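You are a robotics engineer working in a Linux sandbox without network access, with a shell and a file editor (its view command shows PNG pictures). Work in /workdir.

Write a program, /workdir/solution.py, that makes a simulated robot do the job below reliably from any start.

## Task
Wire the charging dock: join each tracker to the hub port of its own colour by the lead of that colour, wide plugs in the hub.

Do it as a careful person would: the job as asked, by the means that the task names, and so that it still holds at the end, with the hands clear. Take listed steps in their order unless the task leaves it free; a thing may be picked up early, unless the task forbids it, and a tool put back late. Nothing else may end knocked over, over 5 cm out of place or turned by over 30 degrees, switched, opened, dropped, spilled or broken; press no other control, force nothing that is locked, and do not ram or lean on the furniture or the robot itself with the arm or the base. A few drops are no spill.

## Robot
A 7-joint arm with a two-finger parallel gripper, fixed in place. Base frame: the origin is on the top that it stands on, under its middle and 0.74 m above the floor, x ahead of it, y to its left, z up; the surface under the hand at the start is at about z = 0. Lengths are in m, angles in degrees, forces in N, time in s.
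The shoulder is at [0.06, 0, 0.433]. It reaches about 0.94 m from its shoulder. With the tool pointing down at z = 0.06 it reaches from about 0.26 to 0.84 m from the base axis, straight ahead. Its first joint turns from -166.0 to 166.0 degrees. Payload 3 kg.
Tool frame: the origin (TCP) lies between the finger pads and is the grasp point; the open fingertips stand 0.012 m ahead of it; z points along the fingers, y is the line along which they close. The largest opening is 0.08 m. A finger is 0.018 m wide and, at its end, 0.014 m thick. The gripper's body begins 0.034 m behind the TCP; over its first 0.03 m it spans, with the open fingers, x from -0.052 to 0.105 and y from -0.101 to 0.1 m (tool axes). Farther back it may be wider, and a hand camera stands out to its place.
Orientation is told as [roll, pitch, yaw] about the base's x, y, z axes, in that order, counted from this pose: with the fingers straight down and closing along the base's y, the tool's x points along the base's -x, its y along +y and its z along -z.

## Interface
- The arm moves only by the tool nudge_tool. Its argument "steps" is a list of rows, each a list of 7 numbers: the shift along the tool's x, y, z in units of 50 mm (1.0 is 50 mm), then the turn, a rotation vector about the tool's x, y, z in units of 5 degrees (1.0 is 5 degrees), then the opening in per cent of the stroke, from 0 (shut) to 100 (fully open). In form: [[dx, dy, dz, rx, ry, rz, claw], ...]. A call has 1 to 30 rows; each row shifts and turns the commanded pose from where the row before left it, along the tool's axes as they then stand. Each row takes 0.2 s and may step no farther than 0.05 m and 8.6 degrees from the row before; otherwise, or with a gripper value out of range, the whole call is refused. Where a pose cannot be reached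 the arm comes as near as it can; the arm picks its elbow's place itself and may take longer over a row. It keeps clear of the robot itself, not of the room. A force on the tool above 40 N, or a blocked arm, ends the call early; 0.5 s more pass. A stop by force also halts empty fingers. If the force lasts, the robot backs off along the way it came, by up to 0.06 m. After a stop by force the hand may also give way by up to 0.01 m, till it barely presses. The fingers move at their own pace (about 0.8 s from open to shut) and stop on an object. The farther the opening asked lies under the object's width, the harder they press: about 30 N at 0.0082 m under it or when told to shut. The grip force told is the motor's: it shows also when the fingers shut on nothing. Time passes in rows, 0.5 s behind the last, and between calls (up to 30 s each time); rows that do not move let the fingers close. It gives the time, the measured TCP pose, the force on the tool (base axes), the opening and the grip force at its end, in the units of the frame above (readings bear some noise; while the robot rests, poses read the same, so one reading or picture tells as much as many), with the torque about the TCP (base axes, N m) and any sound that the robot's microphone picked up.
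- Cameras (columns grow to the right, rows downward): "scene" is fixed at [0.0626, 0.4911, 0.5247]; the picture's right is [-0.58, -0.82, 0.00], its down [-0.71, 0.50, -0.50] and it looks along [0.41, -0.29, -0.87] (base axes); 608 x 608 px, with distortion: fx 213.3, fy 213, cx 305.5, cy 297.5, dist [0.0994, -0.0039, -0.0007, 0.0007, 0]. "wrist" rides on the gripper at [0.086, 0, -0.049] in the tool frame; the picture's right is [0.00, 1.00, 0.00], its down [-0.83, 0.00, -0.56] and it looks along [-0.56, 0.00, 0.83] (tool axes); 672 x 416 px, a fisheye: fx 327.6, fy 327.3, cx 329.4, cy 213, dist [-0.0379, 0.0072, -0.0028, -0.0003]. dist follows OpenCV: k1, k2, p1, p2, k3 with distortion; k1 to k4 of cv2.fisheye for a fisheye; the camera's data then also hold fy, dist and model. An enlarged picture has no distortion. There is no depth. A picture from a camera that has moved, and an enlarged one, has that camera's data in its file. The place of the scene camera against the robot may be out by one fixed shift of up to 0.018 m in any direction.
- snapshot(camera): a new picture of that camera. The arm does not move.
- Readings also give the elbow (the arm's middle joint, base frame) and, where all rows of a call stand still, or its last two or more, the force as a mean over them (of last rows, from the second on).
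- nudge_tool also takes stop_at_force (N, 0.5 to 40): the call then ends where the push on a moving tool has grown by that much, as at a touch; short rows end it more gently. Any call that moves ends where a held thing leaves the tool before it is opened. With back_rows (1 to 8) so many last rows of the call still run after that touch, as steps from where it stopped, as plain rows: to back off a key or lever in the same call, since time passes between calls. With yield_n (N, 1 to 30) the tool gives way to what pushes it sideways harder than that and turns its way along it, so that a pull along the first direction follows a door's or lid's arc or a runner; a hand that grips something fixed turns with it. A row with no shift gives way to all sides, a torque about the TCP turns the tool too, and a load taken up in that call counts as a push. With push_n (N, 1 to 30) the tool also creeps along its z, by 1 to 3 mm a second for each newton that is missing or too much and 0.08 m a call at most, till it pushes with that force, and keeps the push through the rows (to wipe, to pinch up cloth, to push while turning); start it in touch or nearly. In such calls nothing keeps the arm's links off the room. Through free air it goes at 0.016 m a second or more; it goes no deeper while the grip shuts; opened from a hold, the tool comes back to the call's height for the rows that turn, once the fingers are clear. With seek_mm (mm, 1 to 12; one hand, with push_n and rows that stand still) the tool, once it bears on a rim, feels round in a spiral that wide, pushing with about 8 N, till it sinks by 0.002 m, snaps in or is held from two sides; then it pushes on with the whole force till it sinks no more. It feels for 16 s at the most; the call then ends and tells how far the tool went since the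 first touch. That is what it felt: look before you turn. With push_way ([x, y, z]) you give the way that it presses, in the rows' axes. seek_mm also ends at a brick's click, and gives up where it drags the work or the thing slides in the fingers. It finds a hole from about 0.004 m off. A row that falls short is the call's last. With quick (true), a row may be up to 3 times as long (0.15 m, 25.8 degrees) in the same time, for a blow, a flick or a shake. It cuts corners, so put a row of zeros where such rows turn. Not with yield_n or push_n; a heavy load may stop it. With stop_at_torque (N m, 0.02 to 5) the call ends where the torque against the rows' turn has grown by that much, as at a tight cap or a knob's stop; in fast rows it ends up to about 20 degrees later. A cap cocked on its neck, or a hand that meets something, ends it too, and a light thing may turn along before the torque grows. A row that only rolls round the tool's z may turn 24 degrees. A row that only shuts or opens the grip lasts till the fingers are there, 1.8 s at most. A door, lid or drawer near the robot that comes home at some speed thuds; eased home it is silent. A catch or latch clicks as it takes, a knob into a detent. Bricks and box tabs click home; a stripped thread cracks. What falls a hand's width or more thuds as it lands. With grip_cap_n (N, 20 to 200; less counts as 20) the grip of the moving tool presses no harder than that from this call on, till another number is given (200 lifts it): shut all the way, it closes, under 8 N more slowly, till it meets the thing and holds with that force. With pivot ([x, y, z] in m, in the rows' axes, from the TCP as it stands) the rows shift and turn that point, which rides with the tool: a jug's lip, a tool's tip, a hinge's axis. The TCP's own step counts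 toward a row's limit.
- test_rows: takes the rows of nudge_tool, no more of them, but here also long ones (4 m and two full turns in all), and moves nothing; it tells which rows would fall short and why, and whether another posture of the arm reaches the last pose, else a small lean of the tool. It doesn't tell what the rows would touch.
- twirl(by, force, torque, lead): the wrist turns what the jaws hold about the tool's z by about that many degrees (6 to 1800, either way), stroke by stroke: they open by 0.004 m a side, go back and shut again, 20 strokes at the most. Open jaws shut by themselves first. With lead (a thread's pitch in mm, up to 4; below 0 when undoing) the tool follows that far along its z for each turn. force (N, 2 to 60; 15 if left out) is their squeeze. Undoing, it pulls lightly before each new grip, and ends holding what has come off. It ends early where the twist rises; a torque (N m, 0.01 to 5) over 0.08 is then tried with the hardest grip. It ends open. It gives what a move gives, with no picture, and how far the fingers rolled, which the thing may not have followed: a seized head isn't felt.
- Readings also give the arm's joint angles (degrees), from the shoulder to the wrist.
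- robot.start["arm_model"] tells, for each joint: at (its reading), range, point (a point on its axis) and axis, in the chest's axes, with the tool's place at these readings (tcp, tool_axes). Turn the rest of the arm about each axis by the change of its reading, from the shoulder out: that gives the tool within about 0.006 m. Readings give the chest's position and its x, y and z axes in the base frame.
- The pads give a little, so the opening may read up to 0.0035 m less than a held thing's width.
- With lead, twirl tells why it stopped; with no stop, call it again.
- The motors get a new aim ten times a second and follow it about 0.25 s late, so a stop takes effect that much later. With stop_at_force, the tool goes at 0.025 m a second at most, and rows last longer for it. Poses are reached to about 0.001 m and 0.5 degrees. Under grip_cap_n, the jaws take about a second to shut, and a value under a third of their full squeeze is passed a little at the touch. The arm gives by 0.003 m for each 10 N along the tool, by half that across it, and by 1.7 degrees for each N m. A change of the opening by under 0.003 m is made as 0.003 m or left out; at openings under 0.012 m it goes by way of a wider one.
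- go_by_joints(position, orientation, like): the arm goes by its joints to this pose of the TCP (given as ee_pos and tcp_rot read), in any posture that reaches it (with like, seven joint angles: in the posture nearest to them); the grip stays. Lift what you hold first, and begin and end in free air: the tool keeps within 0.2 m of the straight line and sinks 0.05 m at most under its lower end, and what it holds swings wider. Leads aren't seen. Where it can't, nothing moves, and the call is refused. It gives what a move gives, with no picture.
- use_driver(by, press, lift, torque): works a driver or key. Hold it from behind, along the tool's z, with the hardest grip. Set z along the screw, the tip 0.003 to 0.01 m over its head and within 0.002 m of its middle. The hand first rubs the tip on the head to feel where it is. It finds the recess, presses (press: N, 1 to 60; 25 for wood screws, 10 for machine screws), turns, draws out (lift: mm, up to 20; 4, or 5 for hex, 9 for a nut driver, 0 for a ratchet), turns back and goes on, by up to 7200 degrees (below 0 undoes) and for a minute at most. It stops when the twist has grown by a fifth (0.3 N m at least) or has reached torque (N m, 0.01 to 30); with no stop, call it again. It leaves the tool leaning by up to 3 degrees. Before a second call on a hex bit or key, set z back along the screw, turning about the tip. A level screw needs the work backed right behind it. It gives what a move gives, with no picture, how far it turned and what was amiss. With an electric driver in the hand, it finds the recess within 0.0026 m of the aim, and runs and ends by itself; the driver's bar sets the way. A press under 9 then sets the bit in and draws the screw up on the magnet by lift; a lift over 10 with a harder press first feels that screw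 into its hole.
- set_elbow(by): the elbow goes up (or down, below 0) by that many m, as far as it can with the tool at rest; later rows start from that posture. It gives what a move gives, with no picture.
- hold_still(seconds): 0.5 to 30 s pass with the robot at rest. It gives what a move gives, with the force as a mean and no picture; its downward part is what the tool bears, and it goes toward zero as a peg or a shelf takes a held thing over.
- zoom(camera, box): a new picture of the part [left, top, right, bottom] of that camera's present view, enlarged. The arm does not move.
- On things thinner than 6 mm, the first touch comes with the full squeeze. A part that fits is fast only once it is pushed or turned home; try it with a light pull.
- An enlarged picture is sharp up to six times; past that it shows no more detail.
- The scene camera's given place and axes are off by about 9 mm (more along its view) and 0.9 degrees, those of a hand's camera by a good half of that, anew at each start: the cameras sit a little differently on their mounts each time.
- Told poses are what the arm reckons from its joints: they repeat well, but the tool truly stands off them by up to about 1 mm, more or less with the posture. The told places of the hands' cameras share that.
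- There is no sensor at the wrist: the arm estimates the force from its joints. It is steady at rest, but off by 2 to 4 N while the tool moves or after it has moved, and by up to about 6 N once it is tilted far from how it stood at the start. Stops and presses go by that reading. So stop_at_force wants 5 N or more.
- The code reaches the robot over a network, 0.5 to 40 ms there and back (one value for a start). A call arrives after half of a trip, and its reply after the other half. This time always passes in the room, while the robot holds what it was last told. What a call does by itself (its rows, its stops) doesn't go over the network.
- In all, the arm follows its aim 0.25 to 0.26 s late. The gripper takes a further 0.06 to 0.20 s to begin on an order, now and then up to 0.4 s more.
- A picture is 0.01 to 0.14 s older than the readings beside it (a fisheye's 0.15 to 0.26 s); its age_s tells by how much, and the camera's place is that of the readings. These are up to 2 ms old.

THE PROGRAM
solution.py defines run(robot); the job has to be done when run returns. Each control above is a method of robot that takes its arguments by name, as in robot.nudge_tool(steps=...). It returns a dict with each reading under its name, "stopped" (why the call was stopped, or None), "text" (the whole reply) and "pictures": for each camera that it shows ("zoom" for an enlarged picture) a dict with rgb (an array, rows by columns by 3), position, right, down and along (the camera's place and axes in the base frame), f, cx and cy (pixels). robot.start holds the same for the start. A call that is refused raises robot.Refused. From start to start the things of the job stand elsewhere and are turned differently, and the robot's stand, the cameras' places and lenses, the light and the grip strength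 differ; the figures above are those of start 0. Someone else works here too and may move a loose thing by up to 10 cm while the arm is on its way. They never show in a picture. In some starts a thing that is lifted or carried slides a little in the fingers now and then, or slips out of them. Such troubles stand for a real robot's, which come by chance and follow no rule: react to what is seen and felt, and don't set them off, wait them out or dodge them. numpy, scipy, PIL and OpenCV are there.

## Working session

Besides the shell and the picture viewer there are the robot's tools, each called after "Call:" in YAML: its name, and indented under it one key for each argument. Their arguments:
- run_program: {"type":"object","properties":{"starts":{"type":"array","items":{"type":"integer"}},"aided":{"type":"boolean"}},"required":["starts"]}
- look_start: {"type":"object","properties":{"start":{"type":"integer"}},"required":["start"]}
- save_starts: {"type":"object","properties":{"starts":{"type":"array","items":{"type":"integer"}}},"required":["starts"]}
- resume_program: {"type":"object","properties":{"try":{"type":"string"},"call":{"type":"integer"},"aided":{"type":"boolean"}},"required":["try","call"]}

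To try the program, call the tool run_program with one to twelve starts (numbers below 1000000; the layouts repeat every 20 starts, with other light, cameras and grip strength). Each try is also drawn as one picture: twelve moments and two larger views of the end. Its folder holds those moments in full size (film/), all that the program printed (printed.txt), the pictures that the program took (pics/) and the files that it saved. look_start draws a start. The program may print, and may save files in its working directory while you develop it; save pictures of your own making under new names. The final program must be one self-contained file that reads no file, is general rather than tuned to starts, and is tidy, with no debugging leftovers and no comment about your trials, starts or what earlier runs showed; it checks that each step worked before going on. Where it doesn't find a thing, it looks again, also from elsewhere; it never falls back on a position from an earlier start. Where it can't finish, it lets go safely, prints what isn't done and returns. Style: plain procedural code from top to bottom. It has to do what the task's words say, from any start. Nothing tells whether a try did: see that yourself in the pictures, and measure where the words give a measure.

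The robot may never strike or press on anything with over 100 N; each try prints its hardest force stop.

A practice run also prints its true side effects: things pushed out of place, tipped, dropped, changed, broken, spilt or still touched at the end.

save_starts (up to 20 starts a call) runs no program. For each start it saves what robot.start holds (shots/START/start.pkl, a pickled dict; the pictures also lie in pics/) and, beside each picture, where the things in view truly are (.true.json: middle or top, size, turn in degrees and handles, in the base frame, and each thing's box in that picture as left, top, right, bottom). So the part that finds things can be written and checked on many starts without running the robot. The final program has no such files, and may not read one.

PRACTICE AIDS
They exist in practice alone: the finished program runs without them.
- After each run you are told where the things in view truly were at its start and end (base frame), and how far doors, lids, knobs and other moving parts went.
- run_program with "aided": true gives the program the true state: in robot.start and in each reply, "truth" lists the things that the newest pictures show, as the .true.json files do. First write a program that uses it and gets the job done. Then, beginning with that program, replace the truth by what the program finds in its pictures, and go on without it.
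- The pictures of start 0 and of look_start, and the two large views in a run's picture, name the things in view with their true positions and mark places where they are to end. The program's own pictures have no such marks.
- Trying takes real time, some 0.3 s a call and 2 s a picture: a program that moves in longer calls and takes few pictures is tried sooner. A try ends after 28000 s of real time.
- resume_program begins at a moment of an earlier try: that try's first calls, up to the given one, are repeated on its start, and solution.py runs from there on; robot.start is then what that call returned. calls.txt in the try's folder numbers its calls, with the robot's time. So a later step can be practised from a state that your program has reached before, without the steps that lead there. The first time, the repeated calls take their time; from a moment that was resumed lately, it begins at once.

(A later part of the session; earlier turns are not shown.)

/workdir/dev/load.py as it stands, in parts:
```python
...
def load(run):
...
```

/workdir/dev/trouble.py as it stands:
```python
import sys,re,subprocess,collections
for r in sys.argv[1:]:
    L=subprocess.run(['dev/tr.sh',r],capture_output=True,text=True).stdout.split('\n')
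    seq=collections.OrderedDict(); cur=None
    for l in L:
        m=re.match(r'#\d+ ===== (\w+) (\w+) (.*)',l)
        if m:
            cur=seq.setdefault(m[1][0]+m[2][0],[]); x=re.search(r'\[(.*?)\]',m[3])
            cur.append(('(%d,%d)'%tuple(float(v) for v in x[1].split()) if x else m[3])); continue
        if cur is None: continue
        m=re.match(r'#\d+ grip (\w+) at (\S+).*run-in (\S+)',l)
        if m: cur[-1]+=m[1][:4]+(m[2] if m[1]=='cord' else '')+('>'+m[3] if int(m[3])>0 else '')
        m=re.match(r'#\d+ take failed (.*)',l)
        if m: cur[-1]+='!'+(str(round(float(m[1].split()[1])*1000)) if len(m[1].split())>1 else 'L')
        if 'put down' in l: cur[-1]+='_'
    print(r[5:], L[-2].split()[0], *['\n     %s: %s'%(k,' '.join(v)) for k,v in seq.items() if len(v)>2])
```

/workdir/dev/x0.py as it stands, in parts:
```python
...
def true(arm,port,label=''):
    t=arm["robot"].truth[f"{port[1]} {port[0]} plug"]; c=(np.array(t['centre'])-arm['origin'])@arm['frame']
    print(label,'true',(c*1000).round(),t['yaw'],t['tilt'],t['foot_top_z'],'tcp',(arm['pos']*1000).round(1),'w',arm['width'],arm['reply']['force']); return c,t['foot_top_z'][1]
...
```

Call:
run_program:
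  starts: [324,344,313,317,316,320,305,319,306,307,309,310]

```text
start 324: the program ran to its end; ended at 510 s after 350 calls; force stops 0; side effects: none; picture: runs/043_start324/film.png
truly, at the start (base frame, m): red lead middle [0.58, 0.437, 0.002]; wide red plug middle [0.579, 0.333, 0.005], turned 163.0 degrees; narrow red plug middle [0.522, 0.352, 0.005], turned 163.0 degrees; yellow lead middle [0.419, 0.416, 0.004]; wide yellow plug middle [0.467, 0.322, 0.005], turned -168.0 degrees; narrow yellow plug middle [0.408, 0.315, 0.005], turned -172.0 degrees; green lead middle [0.355, 0.471, 0.004]; wide green plug middle [0.347, 0.373, 0.005], turned 155.0 degrees; narrow green plug middle [0.292, 0.385, 0.005], turned 160.0 degrees; blue lead middle [0.236, 0.417, 0.002]; wide blue plug middle [0.274, 0.32, 0.005], turned -176.0 degrees; narrow blue plug middle [0.214, 0.317, 0.005], turned -176.0 degrees; white lead middle [0.137, 0.4, 0.002]; wide white plug middle [0.132, 0.296, 0.005], turned 161.0 degrees; narrow white plug middle [0.076, 0.317, 0.005], turned 161.0 degrees
truly, at the end (base frame, m): red lead middle [0.405, 0.362, 0.024]; wide red plug middle [0.346, 0.285, 0.034], turned 179.0 degrees; narrow red plug middle [0.49, 0.286, 0.034], turned -171.0 degrees; yellow lead middle [0.452, 0.344, 0.027]; wide yellow plug middle [0.375, 0.285, 0.034], turned 179.0 degrees; narrow yellow plug middle [0.565, 0.286, 0.035], turned -179.0 degrees; green lead middle [0.216, 0.367, 0.016]; wide green plug middle [0.317, 0.285, 0.034], turned -179.0 degrees; narrow green plug middle [0.113, 0.286, 0.034], turned -180.0 degrees; blue lead middle [0.339, 0.373, 0.016]; wide blue plug middle [0.433, 0.284, 0.034], turned -180.0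 degrees; narrow blue plug middle [0.257, 0.286, 0.034], turned 179.0 degrees; white lead middle [0.308, 0.362, 0.022]; wide white plug middle [0.404, 0.285, 0.034], turned 180.0 degrees; narrow white plug middle [0.186, 0.286, 0.035], turned 178.0 degrees; cooler middle [-0.058, 0.443, 0.053], turned 180.0 degrees
All five leads are plugged in.
real s 1011 cpu 83.7

start 344: the program ran to its end; ended at 426 s after 285 calls; force stops 0; side effects: none; picture: runs/043_start344/film.png
truly, at the start (base frame, m): red lead middle [0.58, 0.437, 0.002]; wide red plug middle [0.579, 0.333, 0.005], turned 163.0 degrees; narrow red plug middle [0.522, 0.352, 0.005], turned 163.0 degrees; yellow lead middle [0.419, 0.416, 0.004]; wide yellow plug middle [0.467, 0.322, 0.005], turned -168.0 degrees; narrow yellow plug middle [0.408, 0.315, 0.005], turned -172.0 degrees; green lead middle [0.355, 0.471, 0.004]; wide green plug middle [0.347, 0.373, 0.005], turned 155.0 degrees; narrow green plug middle [0.292, 0.385, 0.005], turned 160.0 degrees; blue lead middle [0.236, 0.417, 0.002]; wide blue plug middle [0.274, 0.32, 0.005], turned -176.0 degrees; narrow blue plug middle [0.214, 0.317, 0.005], turned -176.0 degrees; white lead middle [0.137, 0.4, 0.002]; wide white plug middle [0.132, 0.296, 0.005], turned 161.0 degrees; narrow white plug middle [0.076, 0.317, 0.005], turned 161.0 degrees
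truly, at the end (base frame, m): red lead middle [0.418, 0.364, 0.019]; wide red plug middle [0.346, 0.285, 0.033], turned 180.0 degrees; narrow red plug middle [0.492, 0.287, 0.033], turned -178.0 degrees; yellow lead middle [0.433, 0.331, 0.026]; wide yellow plug middle [0.375, 0.284, 0.034], turned 180.0 degrees; narrow yellow plug middle [0.565, 0.286, 0.034], turned -179.0 degrees; green lead middle [0.243, 0.354, 0.022]; wide green plug middle [0.317, 0.285, 0.034], turned 179.0 degrees; narrow green plug middle [0.114, 0.286, 0.034], turned 178.0 degrees; blue lead middle [0.323, 0.359, 0.018]; wide blue plug middle [0.433, 0.285, 0.034], turned -179.0 degrees; narrow blue plug middle [0.257, 0.286, 0.034], turned 179.0 degrees; white lead middle [0.295, 0.367, 0.023]; wide white plug middle [0.404, 0.285, 0.034], turned -179.0 degrees; narrow white plug middle [0.185, 0.286, 0.033], turned 180.0 degrees; cooler middle [-0.058, 0.443, 0.053], turned 180.0 degrees
All five leads are plugged in.
real s 864 cpu 71.5

start 313: the program ran to its end; ended at 376 s after 234 calls; force stops 1, the hardest at 40 N; side effects: none; picture: runs/043_start313/film.png
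truly, at the start (base frame, m): red lead middle [0.45, 0.506, 0.002]; wide red plug middle [0.509, 0.421, 0.005], turned -164.0 degrees; narrow red plug middle [0.452, 0.403, 0.005], turned -164.0 degrees; yellow lead middle [0.416, 0.515, 0.003]; wide yellow plug middle [0.4, 0.409, 0.005], turned 156.0 degrees; narrow yellow plug middle [0.348, 0.441, 0.005], turned 156.0 degrees; green lead middle [0.399, 0.416, 0.004]; wide green plug middle [0.446, 0.328, 0.005], turned -164.0 degrees; narrow green plug middle [0.388, 0.313, 0.005], turned -164.0 degrees; blue lead middle [0.232, 0.458, 0.002]; wide blue plug middle [0.275, 0.363, 0.005], turned -171.0 degrees; narrow blue plug middle [0.217, 0.357, 0.005], turned -175.0 degrees; white lead middle [0.181, 0.479, 0.004]; wide white plug middle [0.164, 0.376, 0.005], turned 154.0 degrees; narrow white plug middle [0.111, 0.404, 0.005], turned 154.0 degrees
truly, at the end (base frame, m): red lead middle [0.42, 0.362, 0.017]; wide red plug middle [0.346, 0.284, 0.034], turned 180.0 degrees; narrow red plug middle [0.493, 0.286, 0.034], turned -179.0 degrees; yellow lead middle [0.465, 0.37, 0.025]; wide yellow plug middle [0.376, 0.285, 0.034], turned -4.0 degrees; narrow yellow plug middle [0.564, 0.286, 0.033], turned -178.0 degrees; green lead middle [0.224, 0.369, 0.017]; wide green plug middle [0.317, 0.285, 0.034], turned -180.0 degrees; narrow green plug middle [0.114, 0.286, 0.034], turned 177.0 degrees; blue lead middle [0.339, 0.374, 0.018]; wide blue plug middle [0.433, 0.285, 0.034], turned -179.0 degrees; narrow blue plug middle [0.258, 0.286, 0.034], turned 176.0 degrees; white lead middle [0.296, 0.366, 0.023]; wide white plug middle [0.404, 0.285, 0.034], turned -179.0 degrees; narrow white plug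 middle [0.185, 0.286, 0.035], turned -179.0 degrees; cooler middle [-0.058, 0.443, 0.053], turned 180.0 degrees
All five leads are plugged in.
real s 732 cpu 68.0

start 317: the program ran to its end; ended at 484 s after 280 calls; force stops 1, the hardest at 40 N; side effects: none; picture: runs/043_start317/film.png
truly, at the start (base frame, m): red lead middle [0.522, 0.473, 0.003]; wide red plug middle [0.595, 0.4, 0.005], turned -151.0 degrees; narrow red plug middle [0.542, 0.371, 0.005], turned -153.0 degrees; yellow lead middle [0.486, 0.473, 0.003]; wide yellow plug middle [0.489, 0.362, 0.005], turned 172.0 degrees; narrow yellow plug middle [0.436, 0.391, 0.005], turned 170.0 degrees; green lead middle [0.328, 0.407, 0.002]; wide green plug middle [0.375, 0.314, 0.005], turned -170.0 degrees; narrow green plug middle [0.316, 0.305, 0.005], turned -170.0 degrees; blue lead middle [0.238, 0.43, 0.002]; wide blue plug middle [0.268, 0.33, 0.005], turned 180.0 degrees; narrow blue plug middle [0.208, 0.332, 0.005], turned 180.0 degrees; white lead middle [0.141, 0.42, 0.002]; wide white plug middle [0.136, 0.316, 0.005], turned 161.0 degrees; narrow white plug middle [0.08, 0.337, 0.005], turned 161.0 degrees; cooler middle [-0.058, 0.443, 0.053], turned 180.0 degrees
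truly, at the end (base frame, m): red lead middle [0.422, 0.363, 0.019]; wide red plug middle [0.346, 0.285, 0.034], turned 180.0 degrees; narrow red plug middle [0.492, 0.286, 0.034], turned -178.0 degrees; yellow lead middle [0.468, 0.352, 0.02]; wide yellow plug middle [0.376, 0.285, 0.034], turned 178.0 degrees; narrow yellow plug middle [0.564, 0.286, 0.034], turned -178.0 degrees; green lead middle [0.223, 0.368, 0.015]; wide green plug middle [0.317, 0.285, 0.034], turned -180.0 degrees; narrow green plug middle [0.114, 0.286, 0.034], turned 177.0 degrees; blue lead middle [0.341, 0.372, 0.016]; wide blue plug middle [0.433, 0.285, 0.034], turned -179.0 degrees; narrow blue plug middle [0.257, 0.286, 0.034], turned 179.0 degrees; white lead middle [0.295, 0.367, 0.02]; wide white plug middle [0.404, 0.285, 0.034], turned -179.0 degrees; narrow white plug middle [0.185, 0.286, 0.033], turned -180.0 degrees; cooler middle [-0.058, 0.443, 0.053], turned 180.0 degrees
All five leads are plugged in.
real s 964 cpu 68.8

start 316: the program ran to its end; ended at 437 s after 296 calls; force stops 0; side effects: none; picture: runs/043_start316/film.png
truly, at the start (base frame, m): red lead middle [0.571, 0.475, 0.002]; wide red plug middle [0.604, 0.376, 0.005], turned -179.0 degrees; narrow red plug middle [0.544, 0.376, 0.005], turned -179.0 degrees; yellow lead middle [0.498, 0.401, 0.002]; wide yellow plug middle [0.51, 0.298, 0.005], turned 170.0 degrees; narrow yellow plug middle [0.451, 0.309, 0.005], turned 170.0 degrees; green lead middle [0.354, 0.394, 0.002]; wide green plug middle [0.381, 0.294, 0.005], turned 179.0 degrees; narrow green plug middle [0.321, 0.296, 0.005], turned 179.0 degrees; blue lead middle [0.276, 0.395, 0.002]; wide blue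 plug middle [0.285, 0.292, 0.005], turned 168.0 degrees; narrow blue plug middle [0.227, 0.305, 0.005], turned 168.0 degrees; white lead middle [0.046, 0.445, 0.002]; wide white plug middle [0.11, 0.363, 0.005], turned -159.0 degrees; narrow white plug middle [0.054, 0.342, 0.005], turned -159.0 degrees; cooler middle [-0.058, 0.443, 0.053], turned 180.0 degrees
truly, at the end (base frame, m): red lead middle [0.42, 0.364, 0.019]; wide red plug middle [0.346, 0.284, 0.034], turned 180.0 degrees; narrow red plug middle [0.492, 0.287, 0.033], turned -179.0 degrees; yellow lead middle [0.469, 0.353, 0.019]; wide yellow plug middle [0.375, 0.285, 0.034], turned -180.0 degrees; narrow yellow plug middle [0.564, 0.286, 0.034], turned -178.0 degrees; green lead middle [0.216, 0.369, 0.018]; wide green plug middle [0.317, 0.285, 0.034], turned -180.0 degrees; narrow green plug middle [0.114, 0.286, 0.034], turned 179.0 degrees; blue lead middle [0.346, 0.374, 0.016]; wide blue plug middle [0.433, 0.285, 0.033], turned -179.0 degrees; narrow blue plug middle [0.258, 0.286, 0.034], turned 179.0 degrees; white lead middle [0.296, 0.366, 0.021]; wide white plug middle [0.404, 0.284, 0.034], turned -180.0 degrees; narrow white plug middle [0.185, 0.286, 0.033], turned 180.0 degrees; cooler middle [-0.058, 0.447, 0.053], turned -168.0 degrees
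All five leads are plugged in.
real s 758 cpu 75.7

start 320: the program ran to its end; ended at 462 s after 298 calls; force stops 0; side effects: none; picture: runs/043_start320/film.png
truly, at the start (base frame, m): red lead middle [0.527, 0.468, 0.002]; wide red plug middle [0.518, 0.364, 0.005], turned 158.0 degrees; narrow red plug middle [0.463, 0.388, 0.005], turned 158.0 degrees; yellow lead middle [0.43, 0.399, 0.002]; wide yellow plug middle [0.417, 0.294, 0.005], turned 153.0 degrees; narrow yellow plug middle [0.364, 0.322, 0.005], turned 153.0 degrees; green lead middle [0.208, 0.436, 0.002]; wide green plug middle [0.264, 0.346, 0.005], turned -163.0 degrees; narrow green plug middle [0.205, 0.336, 0.005], turned -166.0 degrees; blue lead middle [0.127, 0.479, 0.002]; wide blue plug middle [0.142, 0.379, 0.005], turned 173.0 degrees; narrow blue plug middle [0.095, 0.383, 0.005], turned 172.0 degrees; white lead middle [0.001, 0.424, 0.002]; wide white plug middle [0.04, 0.328, 0.005], turned -175.0 degrees; narrow white plug middle [-0.02, 0.324, 0.005], turned -175.0 degrees
truly, at the end (base frame, m): red lead middle [0.32, 0.363, 0.019]; wide red plug middle [0.246, 0.285, 0.034], turned 180.0 degrees; narrow red plug middle [0.392, 0.286, 0.034], turned -178.0 degrees; yellow lead middle [0.37, 0.352, 0.018]; wide yellow plug middle [0.275, 0.284, 0.034], turned 180.0 degrees; narrow yellow plug middle [0.465, 0.286, 0.034], turned -179.0 degrees; green lead middle [0.136, 0.359, 0.018]; wide green plug middle [0.218, 0.285, 0.033], turned 179.0 degrees; narrow green plug middle [0.013, 0.286, 0.034], turned 180.0 degrees; blue lead middle [0.229, 0.359, 0.027]; wide blue plug middle [0.332, 0.285, 0.034], turned -176.0 degrees; narrow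 blue plug middle [0.158, 0.286, 0.034], turned -4.0 degrees; white lead middle [0.197, 0.366, 0.018]; wide white plug middle [0.304, 0.284, 0.034], turned -180.0 degrees; narrow white plug middle [0.086, 0.286, 0.034], turned 178.0 degrees; cooler middle [-0.158, 0.443, 0.053], turned 180.0 degrees
All five leads are plugged in.
real s 889 cpu 66.5

start 305: the program ran to its end; ended at 305 s after 208 calls; force stops 0; side effects: none; picture: runs/043_start305/film.png
truly, at the start (base frame, m): red lead middle [0.553, 0.427, 0.003]; wide red plug middle [0.587, 0.329, 0.005], turned -176.0 degrees; narrow red plug middle [0.528, 0.326, 0.005], turned -179.0 degrees; yellow lead middle [0.494, 0.473, 0.002]; wide yellow plug middle [0.458, 0.375, 0.005], turned 149.0 degrees; narrow yellow plug middle [0.412, 0.412, 0.005], turned 142.0 degrees; green lead middle [0.326, 0.443, 0.002]; wide green plug middle [0.357, 0.344, 0.005], turned -180.0 degrees; narrow green plug middle [0.297, 0.344, 0.005], turned -180.0 degrees; blue lead middle [0.196, 0.424, 0.002]; wide blue plug middle [0.239, 0.329, 0.005], turned -173.0 degrees; narrow blue plug middle [0.179, 0.323, 0.005], turned -173.0 degrees; white lead middle [0.056, 0.439, 0.002]; wide white plug middle [0.129, 0.365, 0.005], turned -152.0 degrees; narrow white plug middle [0.076, 0.338, 0.005], turned -152.0 degrees; cooler middle [-0.059, 0.443, 0.053], turned -180.0 degrees
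truly, at the end (base frame, m): red lead middle [0.43, 0.368, 0.025]; wide red plug middle [0.346, 0.285, 0.034], turned 180.0 degrees; narrow red plug middle [0.492, 0.286, 0.033], turned -178.0 degrees; yellow lead middle [0.468, 0.354, 0.022]; wide yellow plug middle [0.375, 0.285, 0.034], turned 180.0 degrees; narrow yellow plug middle [0.564, 0.286, 0.034], turned -177.0 degrees; green lead middle [0.217, 0.369, 0.018]; wide green plug middle [0.317, 0.285, 0.034], turned -180.0 degrees; narrow green plug middle [0.113, 0.286, 0.034], turned 178.0 degrees; blue lead middle [0.332, 0.372, 0.021]; wide blue plug middle [0.432, 0.286, 0.033], turned -178.0 degrees; narrow blue plug middle [0.257, 0.286, 0.034], turned 180.0 degrees; white lead middle [0.301, 0.365, 0.018]; wide white plug middle [0.404, 0.285, 0.034], turned -180.0 degrees; narrow white plug middle [0.185, 0.286, 0.033], turned 179.0 degrees; cooler middle [-0.059, 0.443, 0.053], turned -180.0 degrees
All five leads are plugged in.
real s 581 cpu 52.9

start 319: the program ran to its end; ended at 438 s after 287 calls; force stops 0; side effects: none; picture: runs/043_start319/film.png
truly, at the start (base frame, m): red lead middle [0.492, 0.482, 0.002]; wide red plug middle [0.573, 0.416, 0.005], turned -146.0 degrees; narrow red plug middle [0.523, 0.384, 0.005], turned -146.0 degrees; yellow lead middle [0.359, 0.519, 0.002]; wide yellow plug middle [0.406, 0.425, 0.005], turned -170.0 degrees; narrow yellow plug middle [0.345, 0.417, 0.005], turned -172.0 degrees; green lead middle [0.392, 0.44, 0.002]; wide green plug middle [0.454, 0.362, 0.005], turned -162.0 degrees; narrow green plug middle [0.4, 0.333, 0.005], turned -159.0 degrees; blue lead middle [0.21, 0.455, 0.002]; wide blue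 plug middle [0.265, 0.366, 0.005], turned -166.0 degrees; narrow blue plug middle [0.206, 0.352, 0.005], turned -166.0 degrees; white lead middle [0.078, 0.468, 0.002]; wide white plug middle [0.154, 0.397, 0.005], turned -150.0 degrees; narrow white plug middle [0.102, 0.368, 0.005], turned -150.0 degrees
truly, at the end (base frame, m): red lead middle [0.421, 0.366, 0.021]; wide red plug middle [0.346, 0.284, 0.034], turned 180.0 degrees; narrow red plug middle [0.492, 0.287, 0.033], turned -176.0 degrees; yellow lead middle [0.457, 0.365, 0.025]; wide yellow plug middle [0.375, 0.285, 0.034], turned 180.0 degrees; narrow yellow plug middle [0.564, 0.286, 0.034], turned -177.0 degrees; green lead middle [0.219, 0.367, 0.018]; wide green plug middle [0.317, 0.285, 0.034], turned 180.0 degrees; narrow green plug middle [0.114, 0.286, 0.034], turned 179.0 degrees; blue lead middle [0.346, 0.374, 0.016]; wide blue plug middle [0.433, 0.285, 0.033], turned -179.0 degrees; narrow blue plug middle [0.257, 0.286, 0.034], turned 179.0 degrees; white lead middle [0.298, 0.366, 0.022]; wide white plug middle [0.404, 0.284, 0.034], turned -180.0 degrees; narrow white plug middle [0.185, 0.286, 0.034], turned 180.0 degrees; cooler middle [-0.058, 0.443, 0.053], turned 180.0 degrees
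All five leads are plugged in.
real s 847 cpu 65.9

start 306: the program ran to its end; ended at 925 s after 617 calls; force stops 4, the hardest at 47 N; side effects: none; picture: runs/043_start306/film.png
truly, at the start (base frame, m): red lead middle [0.484, 0.345, 0.002]; wide red plug middle [0.566, 0.281, 0.005], turned -145.0 degrees; narrow red plug middle [0.516, 0.247, 0.005], turned -145.0 degrees; yellow lead middle [0.344, 0.354, 0.003]; wide yellow plug middle [0.419, 0.288, 0.005], turned -151.0 degrees; narrow yellow plug middle [0.37, 0.249, 0.005], turned -155.0 degrees; green lead middle [0.311, 0.353, 0.003]; wide green plug middle [0.313, 0.246, 0.005], turned 170.0 degrees; narrow green plug middle [0.264, 0.267, 0.005], turned 167.0 degrees; blue lead middle [0.2, 0.379, 0.002]; wide blue plug middle [0.214, 0.276, 0.005], turned 170.0 degrees; narrow blue plug middle [0.155, 0.287, 0.005], turned 170.0 degrees; white lead middle [-0.019, 0.372, 0.002]; wide white plug middle [0.058, 0.302, 0.005], turned -149.0 degrees; narrow white plug middle [0.006, 0.272, 0.005], turned -149.0 degrees; cooler middle [-0.109, 0.393, 0.053], turned -180.0 degrees
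truly, at the end (base frame, m): red lead middle [0.37, 0.313, 0.018]; wide red plug middle [0.297, 0.235, 0.034], turned 178.0 degrees; narrow red plug middle [0.443, 0.236, 0.034], turned -179.0 degrees; yellow lead middle [0.428, 0.311, 0.02]; wide yellow plug middle [0.325, 0.235, 0.034], turned -1.0 degrees; narrow yellow plug middle [0.515, 0.236, 0.034], turned -180.0 degrees; green lead middle [0.18, 0.315, 0.018]; wide green plug middle [0.267, 0.235, 0.034], turned -179.0 degrees; narrow green plug middle [0.063, 0.236, 0.034], turned 180.0 degrees; blue lead middle [0.301, 0.323, 0.019]; wide blue plug middle [0.383, 0.235, 0.034], turned -180.0 degrees; narrow blue plug middle [0.207, 0.236, 0.034], turned 180.0 degrees; white lead middle [0.244, 0.318, 0.025]; wide white plug middle [0.353, 0.235, 0.034], turned -176.0 degrees; narrow white plug middle [0.135, 0.236, 0.034], turned 179.0 degrees; cooler middle [-0.109, 0.393, 0.053], turned -180.0 degrees
All five leads are plugged in.
real s 1916 cpu 137.0

start 307: the program ran to its end; ended at 365 s after 236 calls; force stops 0; side effects: none; picture: runs/043_start307/film.png
truly, at the start (base frame, m): red lead middle [0.495, 0.405, 0.002]; wide red plug middle [0.571, 0.344, 0.005], turned -152.0 degrees; narrow red plug middle [0.526, 0.301, 0.005], turned -147.0 degrees; yellow lead middle [0.453, 0.427, 0.004]; wide yellow plug middle [0.484, 0.326, 0.005], turned -178.0 degrees; narrow yellow plug middle [0.424, 0.329, 0.005], turned 179.0 degrees; green lead middle [0.354, 0.448, 0.002]; wide green plug middle [0.382, 0.348, 0.005], turned 179.0 degrees; narrow green plug middle [0.322, 0.35, 0.005], turned 179.0 degrees; blue lead middle [0.214, 0.466, 0.002]; wide blue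 plug middle [0.273, 0.38, 0.005], turned -163.0 degrees; narrow blue plug middle [0.215, 0.363, 0.005], turned -163.0 degrees; white lead middle [0.17, 0.402, 0.002]; wide white plug middle [0.203, 0.297, 0.005], turned 165.0 degrees; narrow white plug middle [0.145, 0.314, 0.005], turned 165.0 degrees
truly, at the end (base frame, m): red lead middle [0.43, 0.369, 0.028]; wide red plug middle [0.346, 0.284, 0.034], turned 180.0 degrees; narrow red plug middle [0.492, 0.286, 0.034], turned -178.0 degrees; yellow lead middle [0.468, 0.354, 0.019]; wide yellow plug middle [0.375, 0.285, 0.034], turned -179.0 degrees; narrow yellow plug middle [0.564, 0.286, 0.034], turned -177.0 degrees; green lead middle [0.215, 0.37, 0.018]; wide green plug middle [0.317, 0.285, 0.034], turned -178.0 degrees; narrow green plug middle [0.113, 0.286, 0.034], turned 179.0 degrees; blue lead middle [0.345, 0.374, 0.017]; wide blue plug middle [0.432, 0.286, 0.033], turned -178.0 degrees; narrow blue plug middle [0.257, 0.286, 0.034], turned 180.0 degrees; white lead middle [0.289, 0.366, 0.023]; wide white plug middle [0.404, 0.285, 0.034], turned -179.0 degrees; narrow white plug middle [0.185, 0.286, 0.034], turned 180.0 degrees; cooler middle [-0.058, 0.443, 0.053], turned 180.0 degrees
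All five leads are plugged in.
real s 684 cpu 54.2

start 309: the program ran to its end; ended at 339 s after 226 calls; force stops 0; side effects: none; picture: runs/043_start309/film.png
truly, at the start (base frame, m): red lead middle [0.472, 0.412, 0.002]; wide red plug middle [0.493, 0.309, 0.005], turned 175.0 degrees; narrow red plug middle [0.433, 0.316, 0.005], turned 175.0 degrees; yellow lead middle [0.378, 0.413, 0.002]; wide yellow plug middle [0.389, 0.309, 0.005], turned 169.0 degrees; narrow yellow plug middle [0.33, 0.322, 0.005], turned 169.0 degrees; green lead middle [0.236, 0.419, 0.003]; wide green plug middle [0.28, 0.328, 0.005], turned -174.0 degrees; narrow green plug middle [0.226, 0.314, 0.005], turned -172.0 degrees; blue lead middle [0.224, 0.353, 0.002]; wide blue plug middle [0.212, 0.248, 0.005], turned 154.0 degrees; narrow blue plug middle [0.158, 0.277, 0.005], turned 160.0 degrees; white lead middle [-0.046, 0.357, 0.002]; wide white plug middle [0.034, 0.29, 0.005], turned -147.0 degrees; narrow white plug middle [-0.017, 0.258, 0.005], turned -147.0 degrees; cooler middle [-0.158, 0.393, 0.053], turned 180.0 degrees
truly, at the end (base frame, m): red lead middle [0.32, 0.313, 0.02]; wide red plug middle [0.246, 0.234, 0.034], turned 180.0 degrees; narrow red plug middle [0.393, 0.236, 0.034], turned -180.0 degrees; yellow lead middle [0.369, 0.303, 0.019]; wide yellow plug middle [0.275, 0.235, 0.034], turned 179.0 degrees; narrow yellow plug middle [0.464, 0.236, 0.033], turned -178.0 degrees; green lead middle [0.118, 0.321, 0.017]; wide green plug middle [0.216, 0.235, 0.033], turned -177.0 degrees; narrow green plug middle [0.015, 0.236, 0.034], turned 174.0 degrees; blue lead middle [0.247, 0.324, 0.015]; wide blue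 plug middle [0.333, 0.235, 0.034], turned -180.0 degrees; narrow blue plug middle [0.158, 0.237, 0.033], turned 177.0 degrees; white lead middle [0.196, 0.317, 0.022]; wide white plug middle [0.304, 0.234, 0.034], turned -180.0 degrees; narrow white plug middle [0.086, 0.236, 0.035], turned 177.0 degrees; cooler middle [-0.158, 0.393, 0.053], turned 180.0 degrees
All five leads are plugged in.
real s 626 cpu 52.5

start 310: the program ran to its end; ended at 367 s after 245 calls; force stops 0; side effects: none; picture: runs/043_start310/film.png
truly, at the start (base frame, m): red lead middle [0.599, 0.448, 0.002]; wide red plug middle [0.572, 0.347, 0.005], turned 148.0 degrees; narrow red plug middle [0.522, 0.38, 0.005], turned 148.0 degrees; yellow lead middle [0.457, 0.48, 0.002]; wide yellow plug middle [0.467, 0.376, 0.005], turned 169.0 degrees; narrow yellow plug middle [0.408, 0.389, 0.005], turned 169.0 degrees; green lead middle [0.366, 0.363, 0.003]; wide green plug middle [0.442, 0.295, 0.005], turned 169.0 degrees; narrow green plug middle [0.383, 0.308, 0.005], turned 169.0 degrees; blue lead middle [0.329, 0.463, 0.002]; wide blue plug middle [0.344, 0.36, 0.005], turned 171.0 degrees; narrow blue plug middle [0.285, 0.37, 0.005], turned 171.0 degrees; white lead middle [0.08, 0.46, 0.002]; wide white plug middle [0.131, 0.369, 0.005], turned -167.0 degrees; narrow white plug middle [0.072, 0.357, 0.005], turned -167.0 degrees
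truly, at the end (base frame, m): red lead middle [0.423, 0.366, 0.024]; wide red plug middle [0.347, 0.285, 0.033], turned 178.0 degrees; narrow red plug middle [0.492, 0.286, 0.034], turned -177.0 degrees; yellow lead middle [0.463, 0.353, 0.022]; wide yellow plug middle [0.376, 0.286, 0.034], turned 178.0 degrees; narrow yellow plug middle [0.564, 0.287, 0.033], turned -177.0 degrees; green lead middle [0.192, 0.359, 0.018]; wide green plug middle [0.316, 0.285, 0.034], turned -177.0 degrees; narrow green plug middle [0.113, 0.286, 0.034], turned 179.0 degrees; blue lead middle [0.366, 0.367, 0.019]; wide blue plug middle [0.433, 0.284, 0.034], turned 180.0 degrees; narrow blue plug middle [0.258, 0.286, 0.034], turned 178.0 degrees; white lead middle [0.295, 0.366, 0.022]; wide white plug middle [0.404, 0.284, 0.034], turned -180.0 degrees; narrow white plug middle [0.185, 0.286, 0.034], turned 180.0 degrees; cooler middle [-0.058, 0.443, 0.053], turned 180.0 degrees
All five leads are plugged in.
real s 675 cpu 63.0
```

```bash
cd /workdir; cat dev/tr.sh; python3 dev/trouble.py runs/043_*; dev/tr.sh runs/043_start316 | grep -n -i "white" | head -30
```

```text
#!/bin/bash
awk '/^  #/{n=$1; next} {print n, $0}' $1/trace.txt | cut -c1-${2:-175}
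043_start305 #208
043_start306 #617 
     yn: (30,32)body_ (-31,25)cord-16_ (-55,117)body>23!L (-54,110)coll>35!12 (-86,184)body unplug_ (-53,127)roll!L (69,150)body unplug_ (84,106)body>33!13 (84,104)body>34 
     yw: (3,105)body proud (187,40) (-127,139)coll>36!15 (-118,130)cord-112 (-75,260)cord-96 (-89,107)cord-64!3 (-58,136)coll!2 (-78,116)cord-36!2 (-13,130) (-15,141)any_ (54,60)coll>12 
     bw: (-112,54)body (27,168)cord-20_ (82,170)coll 
     wn: (-222,95) (-222,95) (-221,94) (-166,132)cord-160 (-206,119)body>34
043_start307 #236
043_start309 #226
043_start310 #245 
     ww: (-243,96)coll>36!15 (-244,97)any_ (-200,61)coll
043_start313 #234
043_start316 #296 
     ww: (-270,99)cord-60_ (-274,87)cord-48_ (-208,168)coll
043_start317 #280 
     rn: (176,73)cord-100 (111,97)cord-36_ (28,170)body
043_start319 #287 
     gw: (33,58)body proud!0 proud_ (-61,91)body
043_start320 #298 
     bn: (-215,85)cord-56_ (-126,37)body proud 
     wn: (-210,69)cord-44!0 (-209,68)cord-40!0 (-208,66)body
043_start324 #350 
     gw: (62,96) (62,96) (62,96)body>34_ (-77,134)coll!0 (-95,126)body 
     wn: (-222,91)cord-116 (-157,153)coll_ (-173,84)body
043_start344 #285 
     gw: (-28,70)body>14!L (-28,69)body>14_ (-202,50)coll
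5:#14 {('green', 'wide'): -0.058, ('red', 'wide'): -0.029, ('yellow', 'wide'): 0.0, ('white', 'wide'): 0.029, ('blue', 'wide'): 0.058, ('red', 'narrow'): 0.118, ('yellow', 'narr
61:#204 ===== white wide 0.43 [-270.4   99.5] 9 True -0.05
65:#221 ===== white wide 0.98 [-274.7   87.3] -14 False 0.32
69:#236 ===== white wide 0.85 [-208.2  168.1] 7 False 0.32
74:#251 seat white wide 0.97 [ 0.3 -1.5  0.   0.7]
80:#271 ===== white narrow 0.9 [-212.8  169.7] -92 False -0.38
86:#288 seat white narrow 0.97 [  0.4  -1.    0.  -10.1]
88:#290 seat white narrow 0.86 [ 0.8 -1.2  0.   2.8]
93:#292 seat white wide 0.72 [ 0.5 -1.3  0.  27.8]
```

View /workdir/runs/043_start316/film.png

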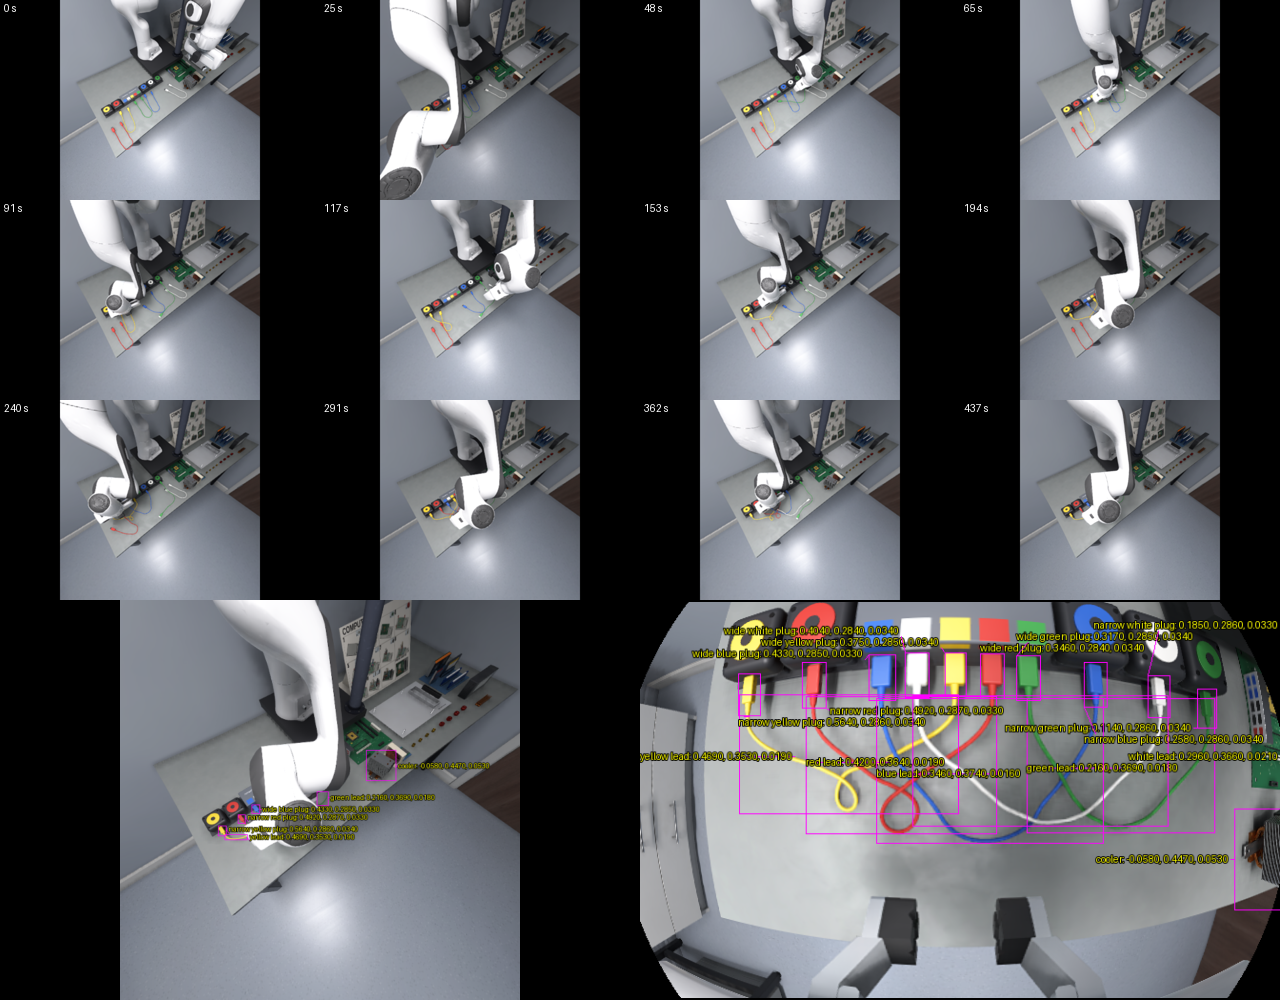

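```bash
cd /workdir; awk '/^  #/{n=substr($1,2)+0} n>=202 && n<=272' runs/043_start316/trace.txt | cut -c1-190; python3 - <<'E'
import json,glob
f=sorted(glob.glob('shots/*/pics/*wrist.true.json'))[:1]
for g in sorted(glob.glob('shots/*/pics/*.true.json')):
    d=json.load(open(g))
    d=d if isinstance(d,list) else d.get('things',d)
    for t in d:
        if 'cooler' in t.get('name',''): print(g,t); raise SystemExit
E
```

```text
  #202 zoom {'camera': 'wrist', 'box': [165, 5, 495, 335]}
survey [('ww', 0.69, -266, 91, 21), ('wn', 0.7, -322, 69, 21)]
  #203 297.2 [0.1002, 0.4317, 0.125] [0.0, 30.6, 90.0] F [1.3, 3.8, -1.5] w 0.0257 0.0 [80, 30, 5, 126, -6, 55, 0]  
  #204 zoom {'camera': 'wrist', 'box': [165, 5, 495, 335]}
===== white wide 0.43 [-270.4   99.5] 9 True -0.05
  #205 test_rows every row is in reach
grip cord at -60 tilt 7 turn 4 roll 0 open 12 run-in 0 out [-20.  56.] price 4.75 refused 0
  #206 299.2 [0.0329, 0.4832, 0.1234] [0.1, 32.2, 90.1] F [1.8, 4.1, -1.5] w 0.0257 0.1 [85, 37, 8, 113, -4, 62, 6]  
  #207 zoom {'camera': 'wrist', 'box': [165, 5, 495, 335]}
arch 0.91 [0. 0. 3.]
  #208 301.4 [0.0778, 0.4485, 0.0905] [0.0, 7.1, 103.6] F [-0.8, 2.3, -0.9] w 0.0129 0.1 [81, 30, 5, 138, -15, 19, -4]  
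  #209 305.5 [0.0777, 0.4487, 0.0146] [0.0, 7.1, 103.6] F [1.2, 1.9, 1.7] w 0.0129 0.3 [84, 43, 2, 132, -17, 12, -1]  stopped in row 16: the force on the tool changed by as much as was asked
  #210 306.4 [0.0777, 0.4487, 0.0147] [0.0, 7.2, 103.6] F [1.0, 1.6, 1.1] w 0.002 39.7 [84, 43, 2, 132, -17, 12, -1]  
  #211 310.9 [0.0577, 0.5048, 0.054] [0.0, 7.2, 103.6] F [0.7, 2.8, -1.0] w 0.002 40.3 [83, 40, 6, 125, -15, 22, -2]  
  #212 test_rows every row is in reach
put down [-215.  100.] 17
  #213 312.8 [0.1222, 0.4425, 0.0909] [0.0, 7.1, 103.6] F [-0.2, 4.1, -1.1] w 0.002 39.4 [75, 30, 5, 139, -17, 19, -8]  
  #214 313.9 [0.1221, 0.4436, 0.0565] [0.2, 6.9, 111.8] F [0.6, 2.0, -1.7] w 0.002 39.6 [76, 36, 4, 136, -22, 15, -11]  
  #215 316.2 [0.1215, 0.4449, 0.0147] [0.2, 7.0, 111.6] F [0.3, 1.7, -0.5] w 0.002 40.2 [78, 43, 1, 132, -23, 12, -10]  
  #216 317.1 [0.1215, 0.4448, 0.0145] [0.2, 7.0, 111.6] F [0.4, 1.7, -0.7] w 0.0121 0.1 [78, 43, 1, 132, -23, 12, -10]  
  #217 319.2 [0.1209, 0.4476, 0.0908] [0.1, 6.8, 111.6] F [0.6, 2.2, -1.1] w 0.0261 0.1 [75, 30, 5, 138, -19, 19, -13]  
  #218 320.8 [0.1538, 0.4412, 0.1234] [-0.3, 32.0, 89.8] F [2.6, 4.2, -2.5] w 0.0261 0.0 [76, 33, 4, 121, -9, 58, -3]  
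  #219 zoom {'camera': 'wrist', 'box': [165, 5, 495, 335]}
  #220 322.5 [0.1055, 0.4311, 0.1251] [0.3, 30.2, 90.2] F [2.0, 3.8, -2.6] w 0.0261 0.0 [78, 30, 7, 126, -8, 54, 0]  
  #221 zoom {'camera': 'wrist', 'box': [165, 5, 495, 335]}
===== white wide 0.98 [-274.7   87.3] -14 False 0.32
  #222 test_rows every row is in reach
grip cord at -48 tilt 7 turn 0 roll 0 open 12 run-in 0 out [14. 58.] price 4.45 refused 0
  #223 324.9 [0.1627, 0.4638, 0.123] [-0.1, 31.8, 89.9] F [2.3, 3.5, -0.5] w 0.0261 0.1 [75, 36, 5, 116, -10, 60, -4]  
  #224 zoom {'camera': 'wrist', 'box': [165, 5, 495, 335]}
arch 0.95 [-0. -2. 11.]
  #225 327.3 [0.118, 0.4264, 0.0581] [-0.1, 7.0, 76.0] F [-0.3, 2.4, 0.7] w 0.0121 0.0 [78, 34, 3, 140, -5, 13, 10]  
  #226 329.6 [0.1179, 0.4261, 0.0146] [-0.1, 7.0, 76.0] F [0.0, 2.0, 1.9] w 0.0121 0.0 [79, 42, 2, 136, -6, 9, 10]  
  #227 330.5 [0.1175, 0.4265, 0.0145] [0.0, 7.0, 76.1] F [-1.6, 2.5, 2.5] w 0.0016 39.7 [79, 42, 2, 136, -6, 9, 10]  
  #228 335.0 [0.1331, 0.4849, 0.0534] [-0.1, 7.0, 76.0] F [-1.1, 1.4, -0.9] w 0.0016 40.5 [77, 39, 4, 128, -5, 20, 9]  
  #229 test_rows every row is in reach
put down [-200.  170.] 17
  #230 336.3 [0.1551, 0.5071, 0.0909] [-0.1, 7.1, 76.0] F [-1.1, 1.0, -1.2] w 0.0016 40.1 [74, 36, 4, 126, -5, 26, 7]  
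  #231 338.0 [0.1541, 0.5087, 0.0576] [-0.1, 7.1, 106.9] F [1.4, 1.6, -0.2] w 0.0016 40.3 [73, 41, 5, 123, -18, 24, -13]  
  #232 340.3 [0.1539, 0.5071, 0.0141] [-0.1, 7.2, 106.9] F [0.0, 2.0, -0.4] w 0.0016 39.9 [75, 48, 3, 120, -18, 20, -13]  
  #233 341.2 [0.1539, 0.5072, 0.0141] [-0.1, 7.2, 107.4] F [-0.1, 2.9, -0.6] w 0.0117 0.1 [75, 48, 3, 120, -18, 20, -13]  
  #234 343.4 [0.1538, 0.5107, 0.0903] [-0.1, 7.0, 107.4] F [1.1, 3.3, -3.2] w 0.0257 0.1 [72, 36, 6, 125, -16, 26, -14]  
  #235 344.9 [0.1681, 0.5069, 0.1238] [0.4, 32.1, 90.2] F [1.8, 3.2, -3.1] w 0.0257 0.0 [75, 41, 5, 105, -9, 66, -4]  
  #236 zoom {'camera': 'wrist', 'box': [165, 5, 495, 335]}
===== white wide 0.85 [-208.2  168.1] 7 False 0.32
  #237 test_rows every row is in reach
grip collar at -23 tilt 7 turn 0 roll 0 open 12 run-in -2 out [0. 0.] price 0.81 refused 0
  #238 347.8 [0.1651, 0.4651, 0.0575] [0.0, 7.0, 96.4] F [-0.1, 2.3, -0.4] w 0.0125 0.0 [73, 38, 3, 131, -14, 18, -8]  
  #239 350.1 [0.1647, 0.4657, 0.0136] [0.0, 7.0, 96.4] F [-0.7, 3.2, 0.0] w 0.0125 0.1 [74, 45, 2, 127, -15, 15, -7]  
  #240 350.8 [0.1647, 0.4641, 0.0136] [0.0, 7.0, 96.4] F [-0.7, 3.4, -0.3] w 0.0125 0.1 [74, 45, 2, 128, -15, 15, -7]  
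  #241 351.7 [0.1654, 0.4632, 0.0133] [0.0, 7.0, 96.4] F [-1.1, 3.7, -0.3] w 0.0047 39.9 [74, 45, 2, 128, -15, 15, -7]  
  #242 test_rows every row is in reach
  #243 357.4 [0.4047, 0.3511, 0.0912] [-0.2, 7.0, 90.3] F [0.9, 1.8, -1.6] w 0.0047 39.6 [45, 33, 0, 131, -14, 21, -32]  
  #244 zoom {'camera': 'wrist', 'box': [230, 178, 430, 378]}
in hand wide 0.63 [  0.3  -0.1   0.  -23.4   0.   -1.5] 0.77 [  0.3  -0.4   0.7 -21.4 -22.    2.3]
in hand narrow 0.51 [  2.4   0.2   0.  -28.2   0.  -41.5] 0.53 [  2.3  -0.8   1.4 -20.   23.4 -26.6]
  #245 362.0 [0.4042, 0.321, 0.04] [0.1, 10.6, 91.3] F [0.5, 3.4, -0.7] w 0.0047 39.7 [48, 40, -5, 130, -15, 18, -32]  
  #246 364.1 [0.4041, 0.3094, 0.0406] [-0.3, 13.3, 91.7] F [0.1, 25.0, -1.9] w 0.0047 39.9 [50, 40, -7, 131, -17, 19, -31] snap 
press True True 0.0047 [0.1, 25.0, -1.9]
  #247 364.8 [0.404, 0.3095, 0.0406] [-0.3, 13.4, 91.6] F [1.0, 4.0, -1.2] w 0.0047 40.2 [50, 40, -7, 131, -17, 20, -30]  
  #248 365.7 [0.4039, 0.3094, 0.0405] [-0.3, 13.4, 91.6] F [0.8, 3.5, -1.6] w 0.0117 0.1 [50, 40, -7, 131, -17, 20, -30]  
  #249 367.6 [0.4045, 0.3152, 0.0913] [-0.3, 13.3, 91.7] F [-0.3, 3.0, -2.6] w 0.0257 0.1 [50, 32, -6, 134, -17, 25, -31]  
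  #250 368.9 [0.4041, 0.3909, 0.1333] [0.0, 22.0, 90.2] F [1.1, 2.6, -1.5] w 0.0257 0.0 [56, 33, -4, 118, -15, 47, -26]  
  #251 zoom {'camera': 'wrist', 'box': [140, 0, 520, 380]}
seat white wide 0.97 [ 0.3 -1.5  0.   0.7]
  #252 371.2 [0.2547, 0.5069, 0.1228] [0.0, 32.0, 89.8] F [3.0, 4.9, -1.9] w 0.0257 0.1 [70, 44, 2, 100, -11, 68, -11]  
  #253 zoom {'camera': 'wrist', 'box': [165, 5, 495, 335]}
  #254 372.8 [0.2866, 0.5069, 0.1233] [0.0, 31.9, 89.8] F [0.8, 3.4, -2.9] w 0.0257 0.0 [68, 45, 1, 97, -12, 68, -13]  
  #255 zoom {'camera': 'wrist', 'box': [165, 5, 495, 335]}
===== green wide 0.95 [-66.9 224.8] 115 False 0.28
  #256 test_rows every row is in reach
grip collar at -23 tilt 7 turn 0 roll 0 open 12 run-in -2 out [0. 0.] price 0.50 refused 0
  #257 378.0 [0.2841, 0.484, 0.0574] [0.0, 7.2, -155.2] F [-1.5, 1.4, 0.4] w 0.0129 0.0 [49, 43, 10, 123, -53, 14, -97]  
  #258 380.3 [0.2846, 0.4837, 0.0144] [0.1, 7.3, -155.2] F [1.0, 1.8, 0.2] w 0.0129 0.2 [54, 49, 6, 119, -55, 10, -94]  
  #259 381.0 [0.2853, 0.4845, 0.0147] [0.1, 7.2, -155.2] F [0.4, 1.4, -0.3] w 0.0129 0.0 [53, 49, 6, 119, -55, 10, -94]  
  #260 382.1 [0.2856, 0.4847, 0.0152] [0.3, 6.8, -155.1] F [0.9, 1.4, -1.1] w 0.0047 40.8 [52, 49, 7, 118, -54, 11, -95]  
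  #261 386.4 [0.3182, 0.35, 0.0911] [0.0, 7.0, 90.4] F [0.2, 3.5, -1.0] w 0.0047 40.1 [53, 29, 0, 142, -15, 16, -23]  
  #262 zoom {'camera': 'wrist', 'box': [230, 178, 430, 378]}
in hand wide 0.81 [ 0.9 -0.8  0.  14.7  0.  11.5] 0.81 [  0.9  -0.5  -0.3  15.2 -13.3  -0.9]
  #263 390.2 [0.3174, 0.3215, 0.0434] [0.6, 9.3, 89.9] F [0.0, 3.2, -2.7] w 0.0047 40.0 [55, 36, -4, 141, -14, 11, -24]  
  #264 392.3 [0.3174, 0.3101, 0.0433] [0.4, 11.6, 89.9] F [0.8, 27.2, -2.5] w 0.0043 40.0 [57, 36, -6, 142, -15, 13, -23] snap 
press True True 0.0043 [0.8, 27.2, -2.5]
  #265 393.0 [0.3175, 0.3102, 0.0434] [0.5, 11.9, 89.8] F [0.7, 5.5, -2.6] w 0.0047 40.0 [57, 36, -6, 141, -15, 13, -23]  
  #266 393.9 [0.3174, 0.3101, 0.0434] [0.6, 11.9, 89.8] F [0.6, 4.4, -2.2] w 0.0125 0.0 [57, 36, -6, 141, -15, 13, -23]  
  #267 395.8 [0.3169, 0.3154, 0.0906] [0.5, 11.8, 89.8] F [1.3, 1.2, -3.7] w 0.0265 0.1 [56, 27, -4, 144, -15, 19, -24]  
  #268 396.9 [0.3181, 0.3908, 0.1329] [0.1, 22.0, 89.9] F [0.8, 2.5, -0.4] w 0.0265 0.1 [62, 28, -3, 128, -14, 44, -19]  
  #269 zoom {'camera': 'wrist', 'box': [140, 0, 520, 380]}
seat green wide 0.89 [-0.6 -1.6  0.   5.2]
  #270 399.6 [0.1878, 0.4848, 0.123] [-0.1, 32.0, 90.1] F [2.8, 3.8, -2.2] w 0.0265 0.0 [75, 39, 3, 110, -10, 63, -6]  
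  #271 zoom {'camera': 'wrist', 'box': [165, 5, 495, 335]}
===== white narrow 0.9 [-212.8  169.7] -92 False -0.38
  #272 test_rows every row is in reach
grip body at 0 tilt 14 turn 0 roll 0 open 18 run-in 0 out [0. 0.] price 0.00 refused 0
shots/11/pics/000_scene.true.json {'name': 'cooler', 'centre': [-0.059, 0.443, 0.053], 'size': [0.091, 0.086, 0.106], 'yaw': -180.0, 'tilt': 0, 'foot_top_z': [0.0, 0.106]}
```

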